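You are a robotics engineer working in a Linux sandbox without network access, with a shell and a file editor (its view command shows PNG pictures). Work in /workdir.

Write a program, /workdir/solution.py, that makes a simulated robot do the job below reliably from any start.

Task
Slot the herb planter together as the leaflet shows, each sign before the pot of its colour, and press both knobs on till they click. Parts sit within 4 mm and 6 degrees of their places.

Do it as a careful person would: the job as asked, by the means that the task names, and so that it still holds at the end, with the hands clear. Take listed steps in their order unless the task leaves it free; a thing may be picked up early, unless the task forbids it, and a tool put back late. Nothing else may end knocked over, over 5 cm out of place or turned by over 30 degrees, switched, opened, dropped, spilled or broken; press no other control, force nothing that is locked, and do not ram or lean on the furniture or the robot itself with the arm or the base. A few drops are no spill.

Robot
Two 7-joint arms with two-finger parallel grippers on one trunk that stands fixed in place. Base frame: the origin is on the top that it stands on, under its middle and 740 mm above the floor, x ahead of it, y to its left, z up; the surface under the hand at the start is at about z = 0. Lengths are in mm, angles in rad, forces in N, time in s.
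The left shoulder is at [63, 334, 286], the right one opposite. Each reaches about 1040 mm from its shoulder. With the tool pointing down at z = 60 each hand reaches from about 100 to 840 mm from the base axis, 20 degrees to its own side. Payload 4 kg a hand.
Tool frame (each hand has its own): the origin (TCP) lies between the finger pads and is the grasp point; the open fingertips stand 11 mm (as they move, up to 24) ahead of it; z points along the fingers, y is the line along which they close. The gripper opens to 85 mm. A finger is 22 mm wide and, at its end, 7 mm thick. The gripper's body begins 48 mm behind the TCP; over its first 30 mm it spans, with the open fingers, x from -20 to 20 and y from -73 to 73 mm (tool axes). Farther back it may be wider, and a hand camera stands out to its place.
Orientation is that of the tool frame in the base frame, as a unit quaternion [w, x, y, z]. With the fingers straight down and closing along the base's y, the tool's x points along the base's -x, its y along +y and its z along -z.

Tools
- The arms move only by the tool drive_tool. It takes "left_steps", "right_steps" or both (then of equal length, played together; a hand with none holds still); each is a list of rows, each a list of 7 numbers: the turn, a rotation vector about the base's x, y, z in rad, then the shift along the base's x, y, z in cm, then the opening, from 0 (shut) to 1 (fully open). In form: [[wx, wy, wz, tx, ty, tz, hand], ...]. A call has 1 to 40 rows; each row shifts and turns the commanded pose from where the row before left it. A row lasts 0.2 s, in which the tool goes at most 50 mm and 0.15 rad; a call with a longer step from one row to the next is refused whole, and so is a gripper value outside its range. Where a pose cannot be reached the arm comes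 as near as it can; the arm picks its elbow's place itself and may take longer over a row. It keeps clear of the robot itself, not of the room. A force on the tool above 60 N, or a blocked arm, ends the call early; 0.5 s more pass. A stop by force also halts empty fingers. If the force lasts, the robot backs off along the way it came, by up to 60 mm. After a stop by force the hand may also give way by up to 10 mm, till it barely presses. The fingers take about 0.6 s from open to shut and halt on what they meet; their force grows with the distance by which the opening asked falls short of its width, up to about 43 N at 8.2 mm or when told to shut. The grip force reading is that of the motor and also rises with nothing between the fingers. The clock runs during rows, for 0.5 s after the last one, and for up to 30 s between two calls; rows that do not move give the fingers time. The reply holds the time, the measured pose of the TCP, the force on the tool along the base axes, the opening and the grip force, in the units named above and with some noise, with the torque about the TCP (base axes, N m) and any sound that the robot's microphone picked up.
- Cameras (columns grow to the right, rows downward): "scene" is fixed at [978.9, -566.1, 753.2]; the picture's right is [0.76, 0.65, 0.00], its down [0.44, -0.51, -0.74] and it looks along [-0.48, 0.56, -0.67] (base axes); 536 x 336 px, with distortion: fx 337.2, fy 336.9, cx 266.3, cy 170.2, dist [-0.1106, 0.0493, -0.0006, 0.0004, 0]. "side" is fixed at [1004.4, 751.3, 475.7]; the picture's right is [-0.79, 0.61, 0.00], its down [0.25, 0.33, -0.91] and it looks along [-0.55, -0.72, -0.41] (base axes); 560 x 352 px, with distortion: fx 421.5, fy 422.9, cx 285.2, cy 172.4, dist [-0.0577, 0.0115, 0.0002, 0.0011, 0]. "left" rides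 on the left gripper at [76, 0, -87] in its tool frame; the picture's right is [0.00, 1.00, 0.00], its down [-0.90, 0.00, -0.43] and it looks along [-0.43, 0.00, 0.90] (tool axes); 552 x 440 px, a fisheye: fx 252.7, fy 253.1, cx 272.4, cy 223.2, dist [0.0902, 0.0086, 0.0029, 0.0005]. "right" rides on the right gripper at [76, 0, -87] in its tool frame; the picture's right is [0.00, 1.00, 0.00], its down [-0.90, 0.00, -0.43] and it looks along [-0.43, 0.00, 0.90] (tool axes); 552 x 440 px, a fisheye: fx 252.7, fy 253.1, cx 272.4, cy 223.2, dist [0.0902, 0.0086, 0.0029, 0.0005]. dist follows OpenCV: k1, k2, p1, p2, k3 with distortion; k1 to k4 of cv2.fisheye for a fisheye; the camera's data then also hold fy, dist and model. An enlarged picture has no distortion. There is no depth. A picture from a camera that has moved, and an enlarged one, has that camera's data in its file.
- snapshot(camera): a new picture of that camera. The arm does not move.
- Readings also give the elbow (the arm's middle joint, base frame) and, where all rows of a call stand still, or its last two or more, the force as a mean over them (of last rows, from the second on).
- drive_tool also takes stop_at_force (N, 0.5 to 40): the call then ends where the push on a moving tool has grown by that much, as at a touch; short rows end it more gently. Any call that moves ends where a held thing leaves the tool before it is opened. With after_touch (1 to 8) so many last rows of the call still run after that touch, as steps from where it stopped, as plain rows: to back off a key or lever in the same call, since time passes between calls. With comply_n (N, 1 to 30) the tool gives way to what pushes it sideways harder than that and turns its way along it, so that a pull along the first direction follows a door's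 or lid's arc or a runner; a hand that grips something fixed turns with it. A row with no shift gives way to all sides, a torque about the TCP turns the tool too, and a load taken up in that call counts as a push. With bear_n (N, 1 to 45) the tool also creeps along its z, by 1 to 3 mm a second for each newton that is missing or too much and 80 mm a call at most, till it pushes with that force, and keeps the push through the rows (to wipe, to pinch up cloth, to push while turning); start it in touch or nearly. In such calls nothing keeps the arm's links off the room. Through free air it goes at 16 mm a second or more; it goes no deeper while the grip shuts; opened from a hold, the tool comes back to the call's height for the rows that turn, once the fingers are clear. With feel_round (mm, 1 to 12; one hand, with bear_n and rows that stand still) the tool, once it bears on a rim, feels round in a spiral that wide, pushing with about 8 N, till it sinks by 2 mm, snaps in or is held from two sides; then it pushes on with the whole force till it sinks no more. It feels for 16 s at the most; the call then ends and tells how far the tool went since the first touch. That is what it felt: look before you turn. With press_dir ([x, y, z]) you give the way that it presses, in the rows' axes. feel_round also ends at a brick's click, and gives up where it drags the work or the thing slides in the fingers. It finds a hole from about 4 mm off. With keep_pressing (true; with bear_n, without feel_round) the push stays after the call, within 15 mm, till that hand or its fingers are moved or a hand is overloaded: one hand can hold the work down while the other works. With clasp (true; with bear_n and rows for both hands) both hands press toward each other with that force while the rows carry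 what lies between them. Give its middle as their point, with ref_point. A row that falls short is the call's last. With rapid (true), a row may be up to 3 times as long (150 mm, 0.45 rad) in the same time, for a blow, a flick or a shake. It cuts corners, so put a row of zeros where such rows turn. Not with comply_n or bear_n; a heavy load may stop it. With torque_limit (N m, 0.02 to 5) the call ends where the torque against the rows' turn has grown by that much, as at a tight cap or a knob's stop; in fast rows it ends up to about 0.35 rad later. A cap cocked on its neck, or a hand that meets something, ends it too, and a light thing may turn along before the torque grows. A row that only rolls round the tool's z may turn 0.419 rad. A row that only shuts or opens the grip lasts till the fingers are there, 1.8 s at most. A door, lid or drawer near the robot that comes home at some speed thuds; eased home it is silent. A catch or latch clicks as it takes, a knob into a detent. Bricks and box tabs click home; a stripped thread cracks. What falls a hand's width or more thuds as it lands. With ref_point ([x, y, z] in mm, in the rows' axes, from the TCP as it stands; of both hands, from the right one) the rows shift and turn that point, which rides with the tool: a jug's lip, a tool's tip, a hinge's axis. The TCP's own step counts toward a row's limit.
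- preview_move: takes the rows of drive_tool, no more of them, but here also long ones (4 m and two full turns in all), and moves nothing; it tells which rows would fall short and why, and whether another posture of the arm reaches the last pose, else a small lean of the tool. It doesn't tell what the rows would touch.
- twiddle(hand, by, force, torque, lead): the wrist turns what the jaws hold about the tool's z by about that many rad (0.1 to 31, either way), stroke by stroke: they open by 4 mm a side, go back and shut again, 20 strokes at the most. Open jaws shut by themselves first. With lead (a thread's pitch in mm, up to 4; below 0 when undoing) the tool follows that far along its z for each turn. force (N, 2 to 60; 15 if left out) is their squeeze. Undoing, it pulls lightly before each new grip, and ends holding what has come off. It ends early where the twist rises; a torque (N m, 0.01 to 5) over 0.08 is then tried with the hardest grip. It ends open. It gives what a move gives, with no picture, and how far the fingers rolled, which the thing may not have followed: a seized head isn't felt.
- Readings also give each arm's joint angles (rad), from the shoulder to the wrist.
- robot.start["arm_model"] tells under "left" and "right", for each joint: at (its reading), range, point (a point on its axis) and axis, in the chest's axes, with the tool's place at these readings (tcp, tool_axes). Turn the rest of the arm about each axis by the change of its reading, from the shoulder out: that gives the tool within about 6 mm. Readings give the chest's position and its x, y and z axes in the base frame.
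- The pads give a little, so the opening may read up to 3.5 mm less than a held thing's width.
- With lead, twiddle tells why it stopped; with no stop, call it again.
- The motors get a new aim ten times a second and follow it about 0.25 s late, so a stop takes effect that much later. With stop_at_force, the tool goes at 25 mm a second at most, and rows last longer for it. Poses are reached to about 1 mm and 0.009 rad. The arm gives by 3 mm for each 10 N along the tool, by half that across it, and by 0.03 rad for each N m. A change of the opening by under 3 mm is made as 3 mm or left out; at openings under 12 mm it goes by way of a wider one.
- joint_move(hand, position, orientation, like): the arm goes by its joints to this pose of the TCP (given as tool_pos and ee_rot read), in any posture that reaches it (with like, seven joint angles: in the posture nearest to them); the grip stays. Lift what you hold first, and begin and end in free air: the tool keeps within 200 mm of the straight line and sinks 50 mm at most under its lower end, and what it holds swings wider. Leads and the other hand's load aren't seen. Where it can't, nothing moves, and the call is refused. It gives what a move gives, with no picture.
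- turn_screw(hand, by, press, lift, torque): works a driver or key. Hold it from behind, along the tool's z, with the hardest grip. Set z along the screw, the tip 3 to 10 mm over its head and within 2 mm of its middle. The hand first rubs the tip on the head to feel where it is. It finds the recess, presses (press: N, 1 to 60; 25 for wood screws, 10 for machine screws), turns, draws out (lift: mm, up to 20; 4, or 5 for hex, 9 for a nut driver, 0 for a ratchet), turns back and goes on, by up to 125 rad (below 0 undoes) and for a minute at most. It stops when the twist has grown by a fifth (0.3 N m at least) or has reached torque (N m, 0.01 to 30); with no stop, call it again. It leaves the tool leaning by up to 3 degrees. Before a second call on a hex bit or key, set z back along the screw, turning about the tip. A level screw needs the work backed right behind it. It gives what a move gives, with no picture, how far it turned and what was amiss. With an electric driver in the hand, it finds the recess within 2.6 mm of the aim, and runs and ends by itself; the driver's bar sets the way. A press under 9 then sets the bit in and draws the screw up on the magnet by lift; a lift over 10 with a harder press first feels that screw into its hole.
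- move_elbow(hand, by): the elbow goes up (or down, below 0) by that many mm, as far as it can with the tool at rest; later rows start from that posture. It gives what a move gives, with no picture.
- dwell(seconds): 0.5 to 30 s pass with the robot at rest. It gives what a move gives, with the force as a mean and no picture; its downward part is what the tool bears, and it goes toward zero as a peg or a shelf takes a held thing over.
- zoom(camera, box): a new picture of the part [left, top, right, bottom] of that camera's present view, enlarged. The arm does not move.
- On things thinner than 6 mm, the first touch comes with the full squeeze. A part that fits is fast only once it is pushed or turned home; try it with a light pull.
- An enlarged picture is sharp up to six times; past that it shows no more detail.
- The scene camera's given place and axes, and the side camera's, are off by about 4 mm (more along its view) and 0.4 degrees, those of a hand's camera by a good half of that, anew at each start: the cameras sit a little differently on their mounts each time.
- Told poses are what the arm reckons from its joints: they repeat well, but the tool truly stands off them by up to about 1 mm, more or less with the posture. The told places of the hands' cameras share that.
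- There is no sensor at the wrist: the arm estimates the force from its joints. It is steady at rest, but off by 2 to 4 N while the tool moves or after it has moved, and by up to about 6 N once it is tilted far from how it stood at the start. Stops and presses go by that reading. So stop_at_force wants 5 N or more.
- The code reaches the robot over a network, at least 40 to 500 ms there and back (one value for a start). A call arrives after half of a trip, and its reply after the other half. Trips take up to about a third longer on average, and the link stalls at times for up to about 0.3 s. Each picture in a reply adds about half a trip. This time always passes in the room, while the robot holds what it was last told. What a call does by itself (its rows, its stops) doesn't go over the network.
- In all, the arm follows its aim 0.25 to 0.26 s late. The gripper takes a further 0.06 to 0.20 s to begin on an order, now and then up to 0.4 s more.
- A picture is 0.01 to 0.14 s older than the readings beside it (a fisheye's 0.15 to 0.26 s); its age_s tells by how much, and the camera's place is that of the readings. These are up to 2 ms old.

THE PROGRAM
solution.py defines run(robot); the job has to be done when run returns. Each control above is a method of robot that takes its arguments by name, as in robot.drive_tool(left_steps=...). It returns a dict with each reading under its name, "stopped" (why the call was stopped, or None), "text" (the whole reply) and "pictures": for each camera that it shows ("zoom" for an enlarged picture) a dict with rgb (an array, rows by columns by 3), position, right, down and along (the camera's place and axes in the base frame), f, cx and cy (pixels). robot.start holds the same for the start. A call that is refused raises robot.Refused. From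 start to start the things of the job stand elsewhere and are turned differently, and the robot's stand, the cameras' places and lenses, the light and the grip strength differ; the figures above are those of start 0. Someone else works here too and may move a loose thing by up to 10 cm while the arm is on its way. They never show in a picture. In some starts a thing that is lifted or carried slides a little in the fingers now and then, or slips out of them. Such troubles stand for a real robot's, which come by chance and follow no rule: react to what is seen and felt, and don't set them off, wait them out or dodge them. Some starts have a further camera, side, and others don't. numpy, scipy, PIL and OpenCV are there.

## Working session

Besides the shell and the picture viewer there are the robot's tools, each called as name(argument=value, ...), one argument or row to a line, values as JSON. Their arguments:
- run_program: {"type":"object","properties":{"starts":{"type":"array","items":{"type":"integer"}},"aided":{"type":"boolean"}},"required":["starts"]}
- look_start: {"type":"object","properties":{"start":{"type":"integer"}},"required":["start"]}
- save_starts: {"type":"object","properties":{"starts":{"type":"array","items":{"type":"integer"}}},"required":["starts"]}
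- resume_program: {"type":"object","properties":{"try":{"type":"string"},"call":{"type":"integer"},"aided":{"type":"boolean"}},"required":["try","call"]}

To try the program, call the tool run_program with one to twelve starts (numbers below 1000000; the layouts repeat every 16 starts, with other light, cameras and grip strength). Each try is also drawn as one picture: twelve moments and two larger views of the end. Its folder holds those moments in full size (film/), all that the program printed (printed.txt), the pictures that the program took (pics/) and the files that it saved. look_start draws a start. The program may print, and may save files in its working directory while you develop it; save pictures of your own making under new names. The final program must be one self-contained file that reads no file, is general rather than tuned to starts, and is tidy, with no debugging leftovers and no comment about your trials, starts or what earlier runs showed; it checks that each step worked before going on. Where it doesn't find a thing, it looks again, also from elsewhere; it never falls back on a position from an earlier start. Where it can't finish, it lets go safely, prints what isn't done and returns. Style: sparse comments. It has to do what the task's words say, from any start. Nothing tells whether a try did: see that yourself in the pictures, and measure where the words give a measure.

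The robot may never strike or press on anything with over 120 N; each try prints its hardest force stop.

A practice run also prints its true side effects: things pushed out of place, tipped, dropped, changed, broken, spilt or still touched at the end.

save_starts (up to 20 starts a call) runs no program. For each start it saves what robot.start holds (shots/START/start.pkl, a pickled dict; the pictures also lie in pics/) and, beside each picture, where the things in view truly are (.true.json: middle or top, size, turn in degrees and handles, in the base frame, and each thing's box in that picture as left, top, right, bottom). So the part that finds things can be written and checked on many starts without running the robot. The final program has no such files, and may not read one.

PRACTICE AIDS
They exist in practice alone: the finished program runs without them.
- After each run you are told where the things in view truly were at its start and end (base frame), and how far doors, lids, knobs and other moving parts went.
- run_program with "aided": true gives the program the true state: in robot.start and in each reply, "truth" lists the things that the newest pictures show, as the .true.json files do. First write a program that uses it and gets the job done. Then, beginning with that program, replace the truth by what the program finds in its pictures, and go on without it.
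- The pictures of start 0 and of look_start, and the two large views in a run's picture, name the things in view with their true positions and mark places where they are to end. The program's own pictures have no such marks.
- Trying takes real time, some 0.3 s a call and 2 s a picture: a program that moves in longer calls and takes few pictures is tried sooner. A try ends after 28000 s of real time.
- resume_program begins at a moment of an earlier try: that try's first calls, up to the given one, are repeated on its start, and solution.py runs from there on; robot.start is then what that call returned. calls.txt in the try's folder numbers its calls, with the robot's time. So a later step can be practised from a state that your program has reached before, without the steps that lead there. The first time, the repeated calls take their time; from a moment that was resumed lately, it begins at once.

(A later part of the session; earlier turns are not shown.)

```bash
cd /workdir && cat src/a_shapes.py src/b_fit.py
```

```text
"""Slots the herb planter together, guided by fitting part models to camera pictures."""
from collections import namedtuple
from contextlib import suppress
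from copy import copy
from functools import cached_property, lru_cache
from itertools import islice, product

import cv2
import numpy as np
from scipy.spatial.transform import Rotation

X, Y, Z = np.eye(3)
HANDS = ("left", "right")
COLOURS = ("green", "orange", "purple")
MATERIALS = ("wood", "burnt", "black", "board", "pale") + COLOURS
WOOD, BURNT, BLACK, BOARD, PALE = range(5)
RANDOM = np.random.default_rng(0)


# ---------------------------------------------------------------- poses (4 x 4, mm)

def pose(rotation=np.eye(3), position=(0, 0, 0)):
    T = np.eye(4)
    T[:3, :3], T[:3, 3] = rotation, position
    return T


def shift(x=0.0, y=0.0, z=0.0):
    return pose(position=(x, y, z))


def rot(vector):
    return Rotation.from_rotvec(vector).as_matrix()


def rotvec(R):
    return Rotation.from_matrix(R).as_rotvec()


def turn(axis, degrees):
    return pose(rot(axis * np.radians(degrees)))


def inv(T):
    return pose(T[:3, :3].T, -T[:3, :3].T @ T[:3, 3])


def rigid(T):
    return pose(rot(rotvec(T[:3, :3])), T[:3, 3])


def apply(T, points):
    return np.asarray(points) @ T[:3, :3].T + T[:3, 3]


def apply_each(poses, points):
    return points @ poses[:, :3, :3].transpose(0, 2, 1) + poses[:, None, :3, 3]


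def norm(v):
    return np.linalg.norm(v, axis=-1)


def unit(v):
    return v / np.maximum(norm(v), 1e-12)[..., None]


def heading(T):
    return np.degrees(np.arctan2(T[1, 0], T[0, 0]))


def angle(a, b):
    return np.degrees(np.arccos(np.clip(unit(a) @ unit(b), -1, 1)))


def swing(a, b):
    """The shortest turn, as a rotation vector, that takes direction a to b."""
    return unit(np.cross(a, b)) * np.radians(angle(a, b))


DOWN = turn(X, 180)


def downward(position, yaw):
    return shift(*position) @ turn(Z, yaw) @ DOWN


# ---------------------------------------------------------------- shapes

def rectangle(x, y, width, depth):
    return [(x + i * width / 2, y + j * depth / 2) for i, j in ((-1, -1), (1, -1), (1, 1), (-1, 1))]


def circle(x, y, radius, count=32):
    return [(x + radius * np.cos(a), y + radius * np.sin(a)) for a in np.arange(count) * 2 * np.pi / count]


def mirrored(half, about=0.0):
    return [(about + p[0], *p[1:]) for p in half] + [(about - p[0], *p[1:]) for p in half[::-1]]


def edge_samples(a, b, normals, materials, sharp, step):
    """Rows of: point, tangent, both faces' normals, their materials, whether the edge is sharp."""
    count = max(1, round(norm(b - a) / step))
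    points = a + (b - a) * ((np.arange(count) + 0.5) / count)[:, None]
    return np.hstack([points, np.tile(np.r_[unit(b - a), normals[0], normals[1], materials, sharp], (count, 1))])


class Profile:
    """Signed distance to a flat outline with holes; negative inside."""
    SCALE, RIM = 4, 16

    def __init__(self, loops):
        loops = [np.array([p[:2] for p in loop], float) for loop in loops]
        self.lo, self.hi = loops[0].min(0), loops[0].max(0)
        self.origin = self.lo - self.RIM
        mask = np.zeros(((self.hi - self.lo + 2 * self.RIM) * self.SCALE).astype(int)[::-1], np.uint8)
        cv2.fillPoly(mask, [np.round((p - self.origin) * self.SCALE).astype(np.int32) for p in loops], 1)
        outer, inner = (cv2.distanceTransform(m, cv2.DIST_L2, 5) for m in (1 - mask, mask))
        self.field = (outer - np.maximum(inner - 1, 0)) / self.SCALE

    def distance(self, u, v):
        col = np.clip((u - self.origin[0]) * self.SCALE + 0.5, 0, self.field.shape[1] - 1).astype(int)
        row = np.clip((v - self.origin[1]) * self.SCALE + 0.5, 0, self.field.shape[0] - 1).astype(int)
        return self.field[row, col]


class Slab:
    """A sheet cut to an anticlockwise outline. A corner's third value is its own thickness."""

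    def __init__(self, outline, thickness, frame, face, rim, holes=(), step=2.0):
        self.profile, self.half, self.frame = Profile([outline, *holes]), thickness / 2, frame
        self.lo, self.hi = np.r_[self.profile.lo, -self.half], np.r_[self.profile.hi, self.half]
        edges, skin = [], []
        for loop in [outline] + [hole[::-1] for hole in holes]:
            top = np.array([(p[0], p[1], (p[2] if len(p) > 2 else thickness) / 2) for p in loop])
            low = top * (1, 1, -1)
            out = unit(np.cross(top - np.roll(top, 1, 0), Z))
            for i in range(len(top)):
                for ring, side in ((top, Z), (low, -Z)):
                    edges.append(edge_samples(ring[i - 1], ring[i], (side, out[i]), (face, rim), 1, step))
                skin += [np.r_[p[:2], 0, out[i], rim] for p in edges[-1][::2]]
                sharp = out[i - 1] @ out[i] < 0.9
                edges.append(edge_samples(low[i - 1], top[i - 1], (out[i - 1], out[i]), (rim, rim), sharp, step))
        u, v = np.meshgrid(*(np.linspace(a + 1.5, b - 1.5, 2 + int((b - a) / step / 2))
                             for a, b in zip(self.lo[:2], self.hi[:2])))
        inner = self.profile.distance(u, v) < -1
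        for side in (1, -1):
            rest = np.tile((side * self.half, 0, 0, side, face), (inner.sum(), 1))
            skin.append(np.column_stack([u[inner], v[inner], rest]))
        self.edges, self.skin = np.vstack(edges), np.vstack(skin)

    def distance(self, p):
        return np.maximum(self.profile.distance(p[..., 0], p[..., 1]), np.abs(p[..., 2]) - self.half)


class Lathe:
    """A solid of revolution about z; the (radius, z) section runs anticlockwise."""
    FACETS = 48

    def __init__(self, section, material, step):
        self.profile, self.frame = Profile([mirrored(section)]), np.eye(4)
        radius, height = self.profile.hi
        self.lo, self.hi = np.array([-radius, -radius, 0]), np.array([radius, radius, height])
        ring = np.array([(r, 0, z) for r, z in [(0, section[0][1]), *section, (0, section[-1][1])]], float)
        out = unit(np.cross(Y, np.diff(ring, axis=0)))
        half, both = rot(Z * np.pi / self.FACETS), (material, material)
        edges = [np.r_[ring[i], Y, out[i - 1], out[i], both, 1] for i in range(1, len(out))]
        skin = []
        for i, n in enumerate(out):
            line = edge_samples(ring[i], ring[i + 1], (half @ n, half.T @ n), both, 0, step)
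            skin += [np.r_[p[:3], n, material] for p in line[::2]]
            if n[0] > 0.1:
                edges.append(line)
        turns = [turn(Z, 360 * k / self.FACETS) for k in range(self.FACETS)]
        self.edges = np.vstack([moved(T, np.vstack(edges), 3) for T in turns])
        self.skin = np.vstack([moved(T, np.vstack(skin), 1) for T in turns[::2]])

    def distance(self, p):
        return self.profile.distance(np.hypot(p[..., 0], p[..., 1]), p[..., 2])


def moved(T, rows, directions):
    rows = rows.copy()
    rows[:, :3] = apply(T, rows[:, :3])
    for k in range(3, 3 + 3 * directions, 3):
        rows[:, k:k + 3] = rows[:, k:k + 3] @ T[:3, :3].T
    return rows


class Shape:
    def __init__(self, *solids):
        self.solids = solids
        edges = [moved(s.frame, s.edges, 3) for s in solids]
        for i, solid in enumerate(solids):
            for other in solids:
                if other is not solid:
                    edges[i] = edges[i][other.distance(apply(inv(other.frame), edges[i][:, :3])) > 0.3]
        self.edges = np.vstack(edges)
        self.skin = np.vstack([moved(s.frame, s.skin, 1) for s in solids])
        self.points = np.vstack([self.edges[self.edges[:, 14] > 0, :3], self.skin[:, :3]])
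        self.lo, self.hi = self.points.min(0), self.points.max(0)
        self.middle, self.radius = (self.lo + self.hi) / 2, norm(self.hi - self.lo) / 2
        self.levers = np.sqrt(self.radius ** 2 - (self.hi - self.middle) ** 2)
        ways = np.array([d for d in product((-1, 0, 1), repeat=3) if any(d)])
        self.hull = self.points[(self.points @ ways.T).argmax(0)]
        self.sketches = {}

    def contour(self, eye):
        """The edges that show from the eye, as rows of: point, tangent, the normal of the face
        that is turned to the eye, the other face's normal and the first face's material."""
        e = self.edges
        first, second = ((e[:, k:k + 3] * (eye - e[:, :3])).sum(1) > 0 for k in (6, 9))
        crease = first & second & (e[:, 14] > 0) & ((e[:, 12] != e[:, 13]) | (e[:, 12] > PALE))
        return np.vstack([e[first & ~second, :13], e[crease | (second & ~first)][:, np.r_[0:6, 9:12, 6:9, 13]]])

    def distance(self, points):
        return np.min([s.distance(apply(inv(s.frame), points)) for s in self.solids], axis=0)

    def gap(self, T, U):
        """How far the shape at one pose stands out from itself at another."""
        return np.abs(self.distance(apply(inv(U) @ T, self.hull))).max()

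    def hides(self, T, eye, points):
        """Which points this shape, at pose T, hides from the eye. Rays end short of the camera's housing."""
        hidden = np.zeros(len(points), bool)
        for solid in self.solids:
            local = inv(T @ solid.frame)
            p = apply(local, points)
            ray = 0.85 * (apply(local, eye) - p) + 1e-9
            a, b = (solid.lo - p) / ray, (solid.hi - p) / ray
            near, far = np.minimum(a, b).max(1).clip(0), np.maximum(a, b).min(1).clip(None, 1)
            hit = np.flatnonzero((near < far) & ~hidden)
            t = near[hit, None] + (far - near)[hit, None] * np.linspace(0.1, 0.99, 32) ** 2
            hidden[hit] = (solid.distance(p[hit, None] + t[..., None] * ray[hit, None]) < -0.2).any(1)
        return hidden


def joined(parts):
    """One shape for several parts as they stand, in the frame of the first."""
    solids = []
    for part in parts:
        for solid in map(copy, part.shape.solids):
            solid.frame = inv(parts[0].T) @ part.T @ solid.frame
            solids.append(solid)
    return Shape(*solids)


def block(x, y, width, depth, bottom, top, face=PALE, rim=PALE, holes=()):
    return Slab(rectangle(x, y, width, depth), top - bottom, shift(z=(top + bottom) / 2), face, rim, holes)


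def tenon(frame, at, width, thickness, root, tip, bevel):
    neck = tip + np.sign(root - tip) * bevel * 1.75
    half = [(width / 2 - bevel, tip, thickness - 2 * bevel), (width / 2, neck), (width / 2, root)]
    return Slab(mirrored(half if tip < root else half[::-1], at), thickness, frame, WOOD, WOOD, step=1.2)


ACROSS, ALONG = pose(np.column_stack([Y, Z, X])), turn(X, 90)
SIGN_STANDS = ((-101.5, -76), (-29.5, -62), (42.5, -76))


@lru_cache(None)
def shape_of(kind, colour=None):
    """A part's frame has x along the planter, z up and its origin under the part's middle."""
    ends = (-110, 110)
    if kind == "floor":
        slots = [rectangle(x, y, 6.6, 20.6) for x in ends for y in (-24, 24)]
        return Shape(block(0, 0, 250, 104, 6, 18, WOOD, BURNT, slots))
    if kind == "panel":
        half = [(50, 11), (50, 53), (46, 53), (44.3, 50), (44.3, 35), (37.7, 35), (37.7, 50), (36, 53),
                (14, 53), (14, 127), (10, 131)]
        return Shape(Slab(mirrored(half), 6, ACROSS, WOOD, BURNT), tenon(ACROSS, 0, 10, 6, 131, 150, 1.3),
                     *(tenon(ACROSS, y, 20, 6, 11, 0, 1.3) for y in (-24, 24)))
    if kind == "rail":
        half = [(105, 0), (106.7, 3), (106.7, 18), (113.3, 18), (113.3, 3), (115, 0), (125, 0), (125, 36)]
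        return Shape(Slab(mirrored(half), 6, ALONG, WOOD, BURNT))
    if kind == "deck":
        holes = [rectangle(x, 0, 7, 29) for x in ends]
        for x in (-68, 0, 68):
            holes += [circle(x, 6, 26.4), rectangle(x, -31, 12.8, 5.8)]
        return Shape(block(0, 0, 250, 104, 0, 6, WOOD, BURNT, holes))
    if kind == "bar":
        return Shape(block(0, 0, 250, 26, 0, 9, WOOD, BURNT, [rectangle(x, 0, 6.8, 10.8) for x in ends]))
    if kind == "pot":
        section = [(21, 0), (26, 50), (28, 50), (28, 62), (24.5, 62), (19, 3)]
        return Shape(Lathe(section, MATERIALS.index(colour), 4))
    if kind == "sign":
        plate = Slab(mirrored([(26, 30), (26, 50), (22, 54)]), 5, ALONG, MATERIALS.index(colour), BURNT, step=1.2)
        return Shape(plate, tenon(ALONG, 0, 12, 5, 30, 0, 0.75))
    if kind == "knob":
        return Shape(Lathe([(6, 11), (7, 0), (11, 0), (11, 14), (8, 17)], BLACK, 1.5))
    if kind == "leaflet":
        return Shape(Slab(rectangle(0, 148.5, 420, 297), 2, turn(X, 63), PALE, PALE, step=3.5))
    board = block(0, 0, 270, 260, 0, 6, BOARD, BURNT)
    if kind == "pot board":
        return Shape(board, *(block(x + dx, 66, 4, 70, 6, 28) for x in (62.5, 110.5) for dx in (-5.5, 5.5)),
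                     *(block(x, y, 20, 14, 6, 24, holes=[rectangle(x, y, 14, 7)]) for x, y in SIGN_STANDS),
                     *(Slab(circle(107, y, 5.5, 16), 7, shift(z=9.5), PALE, PALE) for y in (-28, -84)))
    return Shape(board, *(block(x, y + dy, 16, 4, 6, 20) for x in (-60, 60) for y in (76, 114) for dy in (-5.5, 5.5)),
                 *(block(x, -59.5, 8, 80, 6, 20) for x in (-95, 95)), *(block(x, 33, 8, 20, 6, 20) for x in (-75, 75)))


def reach(opening):
    """How far the fingertips stand ahead of the TCP."""
    return np.sqrt(56.6 ** 2 - (opening / 2 - 6.3) ** 2) - 32.6


@lru_cache(None)
def palm():
    return (Slab(mirrored([(42, -95), (42, -75), (22, -47)]), 44, ACROSS, BLACK, BLACK, step=5),
            Slab(circle(0, 0, 46, 12), 265, shift(z=-227.5), BLACK, BLACK, step=10),
            block(-45, 0, 26, 36, -125, -83, BLACK, BLACK), block(77, 0, 40, 34, -125, -90, BLACK, BLACK),
            Slab(rectangle(53, 0, 34, 92), 34, shift(z=-162), PALE, PALE, step=5))


@lru_cache(32)
def gripper_shape(opening):
    y, tip = opening / 2, reach(opening)
    elbow = -60 - 0.35 * opening
    links = [(y, tip - 38), (y, tip - 46), (min(y + 2, 22), -50), (40, -88), (64 + y / 7, elbow - 10),
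             (65 + y / 6, elbow), (y + 33, tip - 46), (y + 14, tip - 38)]
    outlines = ((rectangle(y + 3.5, tip - 19, 7, 38), 22, 1.5), (rectangle(y + 10.5, tip - 22, 7, 32), 15, 2),
                (links, 36, 4))
    return Shape(*palm(), *(Slab(outline, width, turn(Z, side) @ ACROSS, BLACK, BLACK, step=step)
                            for side in (0, 180) for outline, width, step in outlines))


class Part:
    def __init__(self, kind, colour=None, seat=(0, 0, 0), stored=(0, 0, 0)):
        self.kind, self.colour, self.shape = kind, colour, shape_of(kind, colour)
        self.name = f"{colour} {kind}" if colour else kind
        self.seat, self.stored = shift(*seat), shift(*stored)
        self.T = None

    @property
    def middle(self):
        return apply(self.T, self.shape.middle)

    @property
    def points(self):
        return apply(self.T, self.shape.points)


# ---------------------------------------------------------------- fitting models to pictures

class View:
    """An enlarged (pinhole) picture, its camera's pose and the grippers that may block it."""

    def __init__(self, camera, picture, mount, grippers):
< truncated lines 351-381 >
...e, saturation, value = cv2.split(cv2.cvtColor(self.rgb, cv2.COLOR_RGB2HSV))

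        def tint(middle, width, least):
            return (np.abs((hue - middle + 180) % 360 - 180) < width) & (saturation > least) & (value > 7)

        brown, cream = tint(35, 14, 0.22), tint(42, 22, 0.09) & (value > 165)
        masks = (brown | cream, value < 110, (value < 85) & (value * saturation < 22), brown, value > 60,
                 tint(120, 35, 0.35), tint(6, 15, 0.72), tint(285, 40, 0.3))
        return np.array([distance_map(cv2.medianBlur(mask.astype(np.uint8), 3) > 0) for mask in masks])

    def sample(self, pixels):
        return cv2.remap(self.rgb, pixels.astype(np.float32), None, cv2.INTER_LINEAR, borderMode=cv2.BORDER_REPLICATE)


def distance_map(mask):
    return np.minimum(cv2.distanceTransform((~mask).astype(np.uint8), cv2.DIST_L2, 3), 255).astype(np.uint8)


def camera_pose(picture):
    axes = np.column_stack([picture["right"], picture["down"], picture["along"]])
    return rigid(pose(axes, picture["position"]))


def brighter_side(material, upward):
    """1 where the picture should be brighter beyond a face's edge, -1 where darker, else 0."""
    return ((material == BURNT) | (material == BLACK)) * 1 - ((material == WOOD) & (upward > 0.7))


class Outline:
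    """The edges of a part that show in a view, each with the picture's edges that lie near it."""
    PEAKS = 4

    def __init__(self, view, part, blockers, span):
        self.view, self.part = view, part
        e = part.shape.contour(apply(inv(part.T), view.eye))
        e = e[view.sees(apply(part.T, e[:, :3]), blockers)]
        self.local = e[:, :3]
        self.pixel, depth = view.project(apply(part.T, self.local))
        self.scale = view.f / depth
        along, outward = (view.project(apply(part.T, self.local + e[:, k:k + 3]))[0] - self.pixel for k in (3, 9))
        self.length = np.minimum(norm(along) / self.scale, 1)
        along = unit(along)
        self.normal = along[:, ::-1] * (1, -1)
        self.normal *= np.where((outward * self.normal).sum(1) < 0, -1, 1)[:, None]
        if len(e):
            polarity = brighter_side(e[:, 12], e[:, 6:9] @ part.T[2, :3])
            self.scan(along, polarity, int(np.clip(span * self.scale.max(), 3, 40)) + 3)

    def scan(self, along, polarity, span):
        offsets = np.arange(-span, span + 1)
        line = self.pixel[:, None] + offsets[:, None] * self.normal[:, None]
        a, b, c = (self.view.sample(line + k * along[:, None]) for k in (-1.5, 0, 1.5))
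        mean = (a + b + c) / 3
        step = (mean[:, 2:] - mean[:, :-2]) / 2
        slope, sideways = norm(step), norm(c - a)[:, 1:-1] / 3
        contrast = slope / (norm(mean[:, 1:-1]) + 40)
        strength = np.clip((contrast - 0.012) / 0.05, 0, 1) * (sideways < 0.5 * slope + 1)
        strength *= np.where(polarity[:, None] * step[..., 1] < -0.3 * slope, 0.25, 1)
        before, here, after = slope[:, :-2], slope[:, 1:-1], slope[:, 2:]
        strength = strength[:, 1:-1] * ((here >= before) & (here > after))
        strongest = cv2.dilate(here, np.ones((1, 9), np.uint8))
        strength *= np.clip(2 * here / (strongest + 1e-6), 0, 1) ** 2
        place = offsets[2:-2] + 0.5 * (after - before) / np.maximum(2 * here - before - after, 1e-6)
        best = np.argsort(-strength, 1)[:, :self.PEAKS]
        self.peaks, self.strength = (np.take_along_axis(m, best, 1) for m in (place.clip(-99, 99), strength))

    def match(self, tolerance):
        """Per point: how many pixels off the likeliest edge lies, and how much it counts."""
        pixel, _ = self.view.project(apply(self.part.T, self.local))
        off = self.peaks - ((pixel - self.pixel) * self.normal).sum(1)[:, None]
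        width = np.maximum(tolerance * self.scale, 0.8)[:, None]
        weight = self.strength * np.exp(-0.5 * (off / width) ** 2)
        best = (np.arange(len(off)), weight.argmax(1))
        return off[best], weight[best] * self.length

    def gradients(self):
        """The points, and how their pixels move along the normals as they shift in the base frame."""
        points = apply(self.part.T, self.local)
        pixel, depth = self.view.project(points)
        back = -((pixel - self.view.centre) * self.normal).sum(1)
        return points, np.column_stack([self.normal * self.view.f, back]) / depth[:, None] @ self.view.T[:3, :3].T


class Freedom:
    """A rigid motion that a fit may give to some parts or views.

    Its spread (three turns in degrees, three shifts in mm) counts in the axes of `frame`,
    or in each member's own axes if there is none. It goes `limit` times as far at the most.
    """

    def __init__(self, members, turns, shifts, frame=None, limit=np.inf):
        self.members, self.frame, self.limit = members, frame, limit
        self.spread = np.r_[np.radians(turns) * np.ones(3), shifts * np.ones(3)] + 1e-6
        self.total = np.zeros(6)

    @property
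    def motion(self):
        return pose(rot(self.total[:3]), self.total[3:])

    def jacobian(self, outline, points, gradients):
        for member, sign in ((outline.part, 1), (outline.view, -1)):
            if member in self.members:
                F = member.T if self.frame is None else self.frame
                g = sign * gradients @ F[:3, :3]
                return np.hstack([np.cross(apply(inv(F), points), g), g])
        return np.zeros((len(points), 6))

    def move(self, step):
        step = np.clip(self.total + step, -self.limit * self.spread, self.limit * self.spread) - self.total
        self.total += step
        D = pose(rot(step[:3]), step[3:])
        for member in self.members:
            F = member.T if self.frame is None else self.frame
            member.T = rigid(F @ D @ inv(F) @ member.T)


def placed(parts):
    return [(p.shape, p.T) for p in dict.fromkeys(parts) if p.T is not None]


def outlines(views, parts, scene, span):
    found = [Outline(view, part, placed([*parts, *scene]), span) for view in views for part in parts]
    return [o for o in found if len(o.local)]


def fit(views, parts, freedoms, scene=(), tolerances=(2.0, 0.8, 0.3)):
    """Moves parts and views, within their freedoms, till the models' edges lie on the pictures'."""
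    prior = np.concatenate([f.spread for f in freedoms]) ** -2.0
    for tolerance in tolerances:
        found = outlines(views, parts, scene, 3 * tolerance)
        rows = []
        for o in found:
            points, gradients = o.gradients()
            rows.append(np.hstack([f.jacobian(o, points, gradients) for f in freedoms]))
        for shrink in (1, 1, 0.8, 0.6, 0.5):
            H, b = np.diag(prior), -prior * np.concatenate([f.total for f in freedoms])
            for o, J in zip(found, rows):
                off, weight = o.match(tolerance * shrink)
                weight = weight / (1 + (0.4 * o.scale) ** 2)
                H += J.T @ (J * weight[:, None])
                b += J.T @ (off * weight)
            for f, step in zip(freedoms, np.linalg.solve(H, b).reshape(-1, 6)):
                f.move(step)


def support(views, parts, scene=()):
    """How much of the parts' visible edges the pictures bear out, and how much there is of them."""
    found = outlines(views, parts, scene, 1.2)
    return sum(o.match(0.45)[1].sum() for o in found), sum(o.length.sum() for o in found)


def agreement(views, parts, scene=()):
    borne_out, visible = support(views, parts, scene)
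    return borne_out / max(visible, parts[0].shape.edges[:, 14].sum() / 5)


def colour_agreement(views, part, scene):
    skin, matches = moved(part.T, part.shape.skin[::3], 1), []
    for view in views:
        facing = skin[(unit(view.eye - skin[:, :3]) * skin[:, 3:6]).sum(1) > 0.17]
        facing = facing[view.sees(facing[:, :3], placed([part, *scene]))]
        col, row = view.project(facing[:, :3])[0].round().astype(int).T
        matches.extend(view.materials[facing[:, 6].astype(int), row, col] < 3)
    return sum(matches) / max(len(matches), len(skin) / 4)


def end_matches(view, knob):
    """Whether the end that a knob turns to the camera is dark in the middle just if it is the bored one."""
    up = unit(apply(inv(knob.T), view.eye) - knob.shape.middle)[2]
    rings = [[(x, y, 16 * (up > 0)) for x, y in circle(0, 0, radius)] for radius in (3, 9.3)]
    middle, rim = view.sample(view.project(apply(knob.T, rings))[0]).mean(2)
    return abs(up) < 0.7 or (np.median(middle) + 1.5 < 0.65 * np.quantile(rim, 0.25)) == (up < 0)


# ---------------------------------------------------------------- searching pictures for a shape

class Chart:
    """A view's edges that no known part explains, as distance maps for sixteen directions."""
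    EDGES, SPOTS = 56, 16

    def __init__(self, view, known):
        self.view = view
        level = np.log(view.rgb + 25)
        dx, dy = (cv2.Sobel(level, cv2.CV_32F, *order) for order in ((1, 0), (0, 1)))
        channel = (dx ** 2 + dy ** 2).argmax(2)[..., None]
        gx, gy = (np.take_along_axis(d, channel, 2)[..., 0] for d in (dx, dy))
        edges = cv2.Canny((gx * 500).astype(np.int16), (gy * 500).astype(np.int16), 70, 150, L2gradient=True)
        for o in outlines([view], known, (), 0):
            for pixel, normal, scale in zip(o.pixel, o.normal, o.scale):
                ends = (pixel + np.outer((-1.6, 1.6), normal[::-1] * (scale, -scale))).round().astype(int).tolist()
                cv2.line(edges, *ends, 0, max(3, int(1.5 * scale)))
        rising = np.arctan2(gy, gx) + np.pi * (gx * dx[..., 0] + gy * dy[..., 0] < 0)
        signed = np.array([distance_map((edges > 0) & (np.cos(rising - k * np.pi / 8) > 0.92)) for k in range(16)])
        self.maps = np.vstack([signed, np.minimum(signed[:8], signed[8:]), view.materials])

    def sketch(self, shape, direction):
        """A few edge points and surface spots that show from a direction, and how much edge there is."""
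        if direction not in shape.sketches:
            way = unit(np.array(direction) + 0.05)
            eye = shape.middle + 450 * way
            edges, spots = shape.contour(eye), shape.skin[shape.skin[:, 3:6] @ way > 0.1]
            edges, spots = (rows[~shape.hides(np.eye(4), eye, rows[:, :3])] for rows in (edges, spots[::3]))
            length = norm(np.cross(edges[:, 3:6], way))
            edges, spots = evenly(edges, length, self.EDGES), evenly(spots, spots[:, 3:6] @ way, self.SPOTS)
            outward = np.cross(edges[:, 3:6], way)
            edges[:, 3:6] *= np.where((outward * edges[:, 9:12]).sum(1) < 0, -1, 1)[:, None]
            rows = np.vstack([edges[:, np.r_[0:9, 12]], spots[:, np.r_[0:6, 3:7]]])
            shape.sketches[direction] = rows.T.astype(np.float32), length.sum()
        return shape.sketches[direction]

    def score(self, shape, poses, tolerance):
        view = self.view
        seen = (inv(view.T) @ poses).astype(np.float32)
        R, t = seen[:, :3, :3], seen[:, :3, 3:]
        ways = unit(-(t.transpose(0, 2, 1) @ R)[:, 0] - shape.middle)
        cells, index = np.unique(np.round(ways * 5 + 5).astype(int) @ (121, 11, 1), return_inverse=True)
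        sketches = [self.sketch(shape, (c // 121 - 5, c // 11 % 11 - 5, c % 11 - 5)) for c in cells]
        rows, length = (np.array(column)[index] for column in zip(*sketches))
        p, tangent = R @ rows[:, :3] + t, R @ rows[:, 3:6]
        depth = np.maximum(p[:, 2], 20)
        u, v = p[:, 0] / depth, p[:, 1] / depth
        outward = np.arctan2(tangent[:, 0] - u * tangent[:, 2], v * tangent[:, 2] - tangent[:, 1])
        polarity = brighter_side(rows[:, 9], (poses[:, 2:3, :3].astype(np.float32) @ rows[:, 6:9])[:, 0])
        sector = np.round(outward * (8 / np.pi)).astype(int) + 8 * (polarity < 0)
        layer = np.where(polarity == 0, 16 + sector % 8, sector % 16)
        layer[:, self.EDGES:] = 24 + rows[:, 9, self.EDGES:]
        col, row = ((w * view.f + c + 0.5).astype(int) for w, c in zip((u, v), view.centre))
        inside = (col >= 0) & (col < view.size[0]) & (row >= 0) & (row < view.size[1])
        off = self.maps[layer, row * inside, col * inside] / (tolerance * view.f / depth + 1)
        match = np.where(inside, np.maximum(1 - off, 0), 0.3)
        return length * match[:, :self.EDGES].mean(1) ** 2 * (0.2 + match[:, self.EDGES:].mean(1) ** 2)


def evenly(rows, weights, count):
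    return rows[np.searchsorted(np.cumsum(weights), (np.arange(count) + 0.5) / count * weights.sum())]


def scatter(shape, poses, turns, shifts, frame=np.eye(4)):
    """Turns poses about the shape's middle and shifts them, both along the frame's axes."""
    result = poses.copy()
    result[:, :3, :3] = rot(turns @ frame[:3, :3].T) @ poses[:, :3, :3]
    result[:, :3, 3] += (poses - result)[:, :3, :3] @ shape.middle + shifts @ frame[:3, :3].T
    return result


def around(shape, T, count, turns, shifts, frame=np.eye(4)):
    spread = RANDOM.uniform(-1, 1, (2, count, 3))
    return scatter(shape, np.tile(T, (count, 1, 1)), spread[0] * np.radians(turns), spread[1] * shifts, frame)


def best_distinct(shape, poses, scores, count, apart):
    order = np.argsort(-scores)[:40 * count]
    R, size = poses[order, :3, :3], (shape.hi - shape.lo) / 2
    spread = (R * size) @ R.transpose(0, 2, 1)
    marks = np.hstack([R @ shape.middle + poses[order, :3, 3], R[:, :, 2] * size[2], spread.reshape(-1, 9) / 2])
    free, kept = np.ones(len(order), bool), []
    while free.any() and len(kept) < count:
        kept.append(free.argmax())
        free &= norm(marks - marks[kept[-1]]) > apart
    return poses[order[kept]]


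def search(views, shape, poses, known=(), turns=1, shifts=1, frame=np.eye(4), tolerance=12, count=5, prior=None):
    """Climbs from the likeliest of the given poses, moving only along the axes marked in turns and shifts."""
    charts = [Chart(view, known) for view in views]

    def rate(trials):
        batches = np.array_split(trials, len(trials) // 1500 + 1)
        scores = np.concatenate([sum(chart.score(shape, batch, tolerance) for chart in charts) for batch in batches])
        return scores * prior(trials) if prior else scores

    scores, crowd = rate(poses), np.clip(len(poses) // 200, 12, 120)
    for keep, brood in ((crowd, 16), (crowd // 3 + count, 24), (3 * count, 40)):
        poses = best_distinct(shape, poses, scores, keep, tolerance * 0.7)
        for step in tolerance * np.array([0.35, 0.25, 0.2, 0.12]):
            trials = np.repeat(poses, brood, 0)
            noise = RANDOM.normal(0, step, (2, len(trials), 3)) * (RANDOM.random((2, len(trials), 3)) < 0.7)
            noise[:, ::brood] = 0
            spin = (trials[:, :3, :3] @ (noise[0] / shape.levers)[..., None])[..., 0] @ frame[:3, :3]
            trials = scatter(shape, trials, 1.5 * spin * turns, noise[1] * shifts, frame)
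            rated = rate(trials).reshape(-1, brood)
            poses, scores = trials[np.arange(len(poses)) * brood + rated.argmax(1)], rated.max(1)
        tolerance *= 0.55
    return best_distinct(shape, poses, scores, count, tolerance)
```

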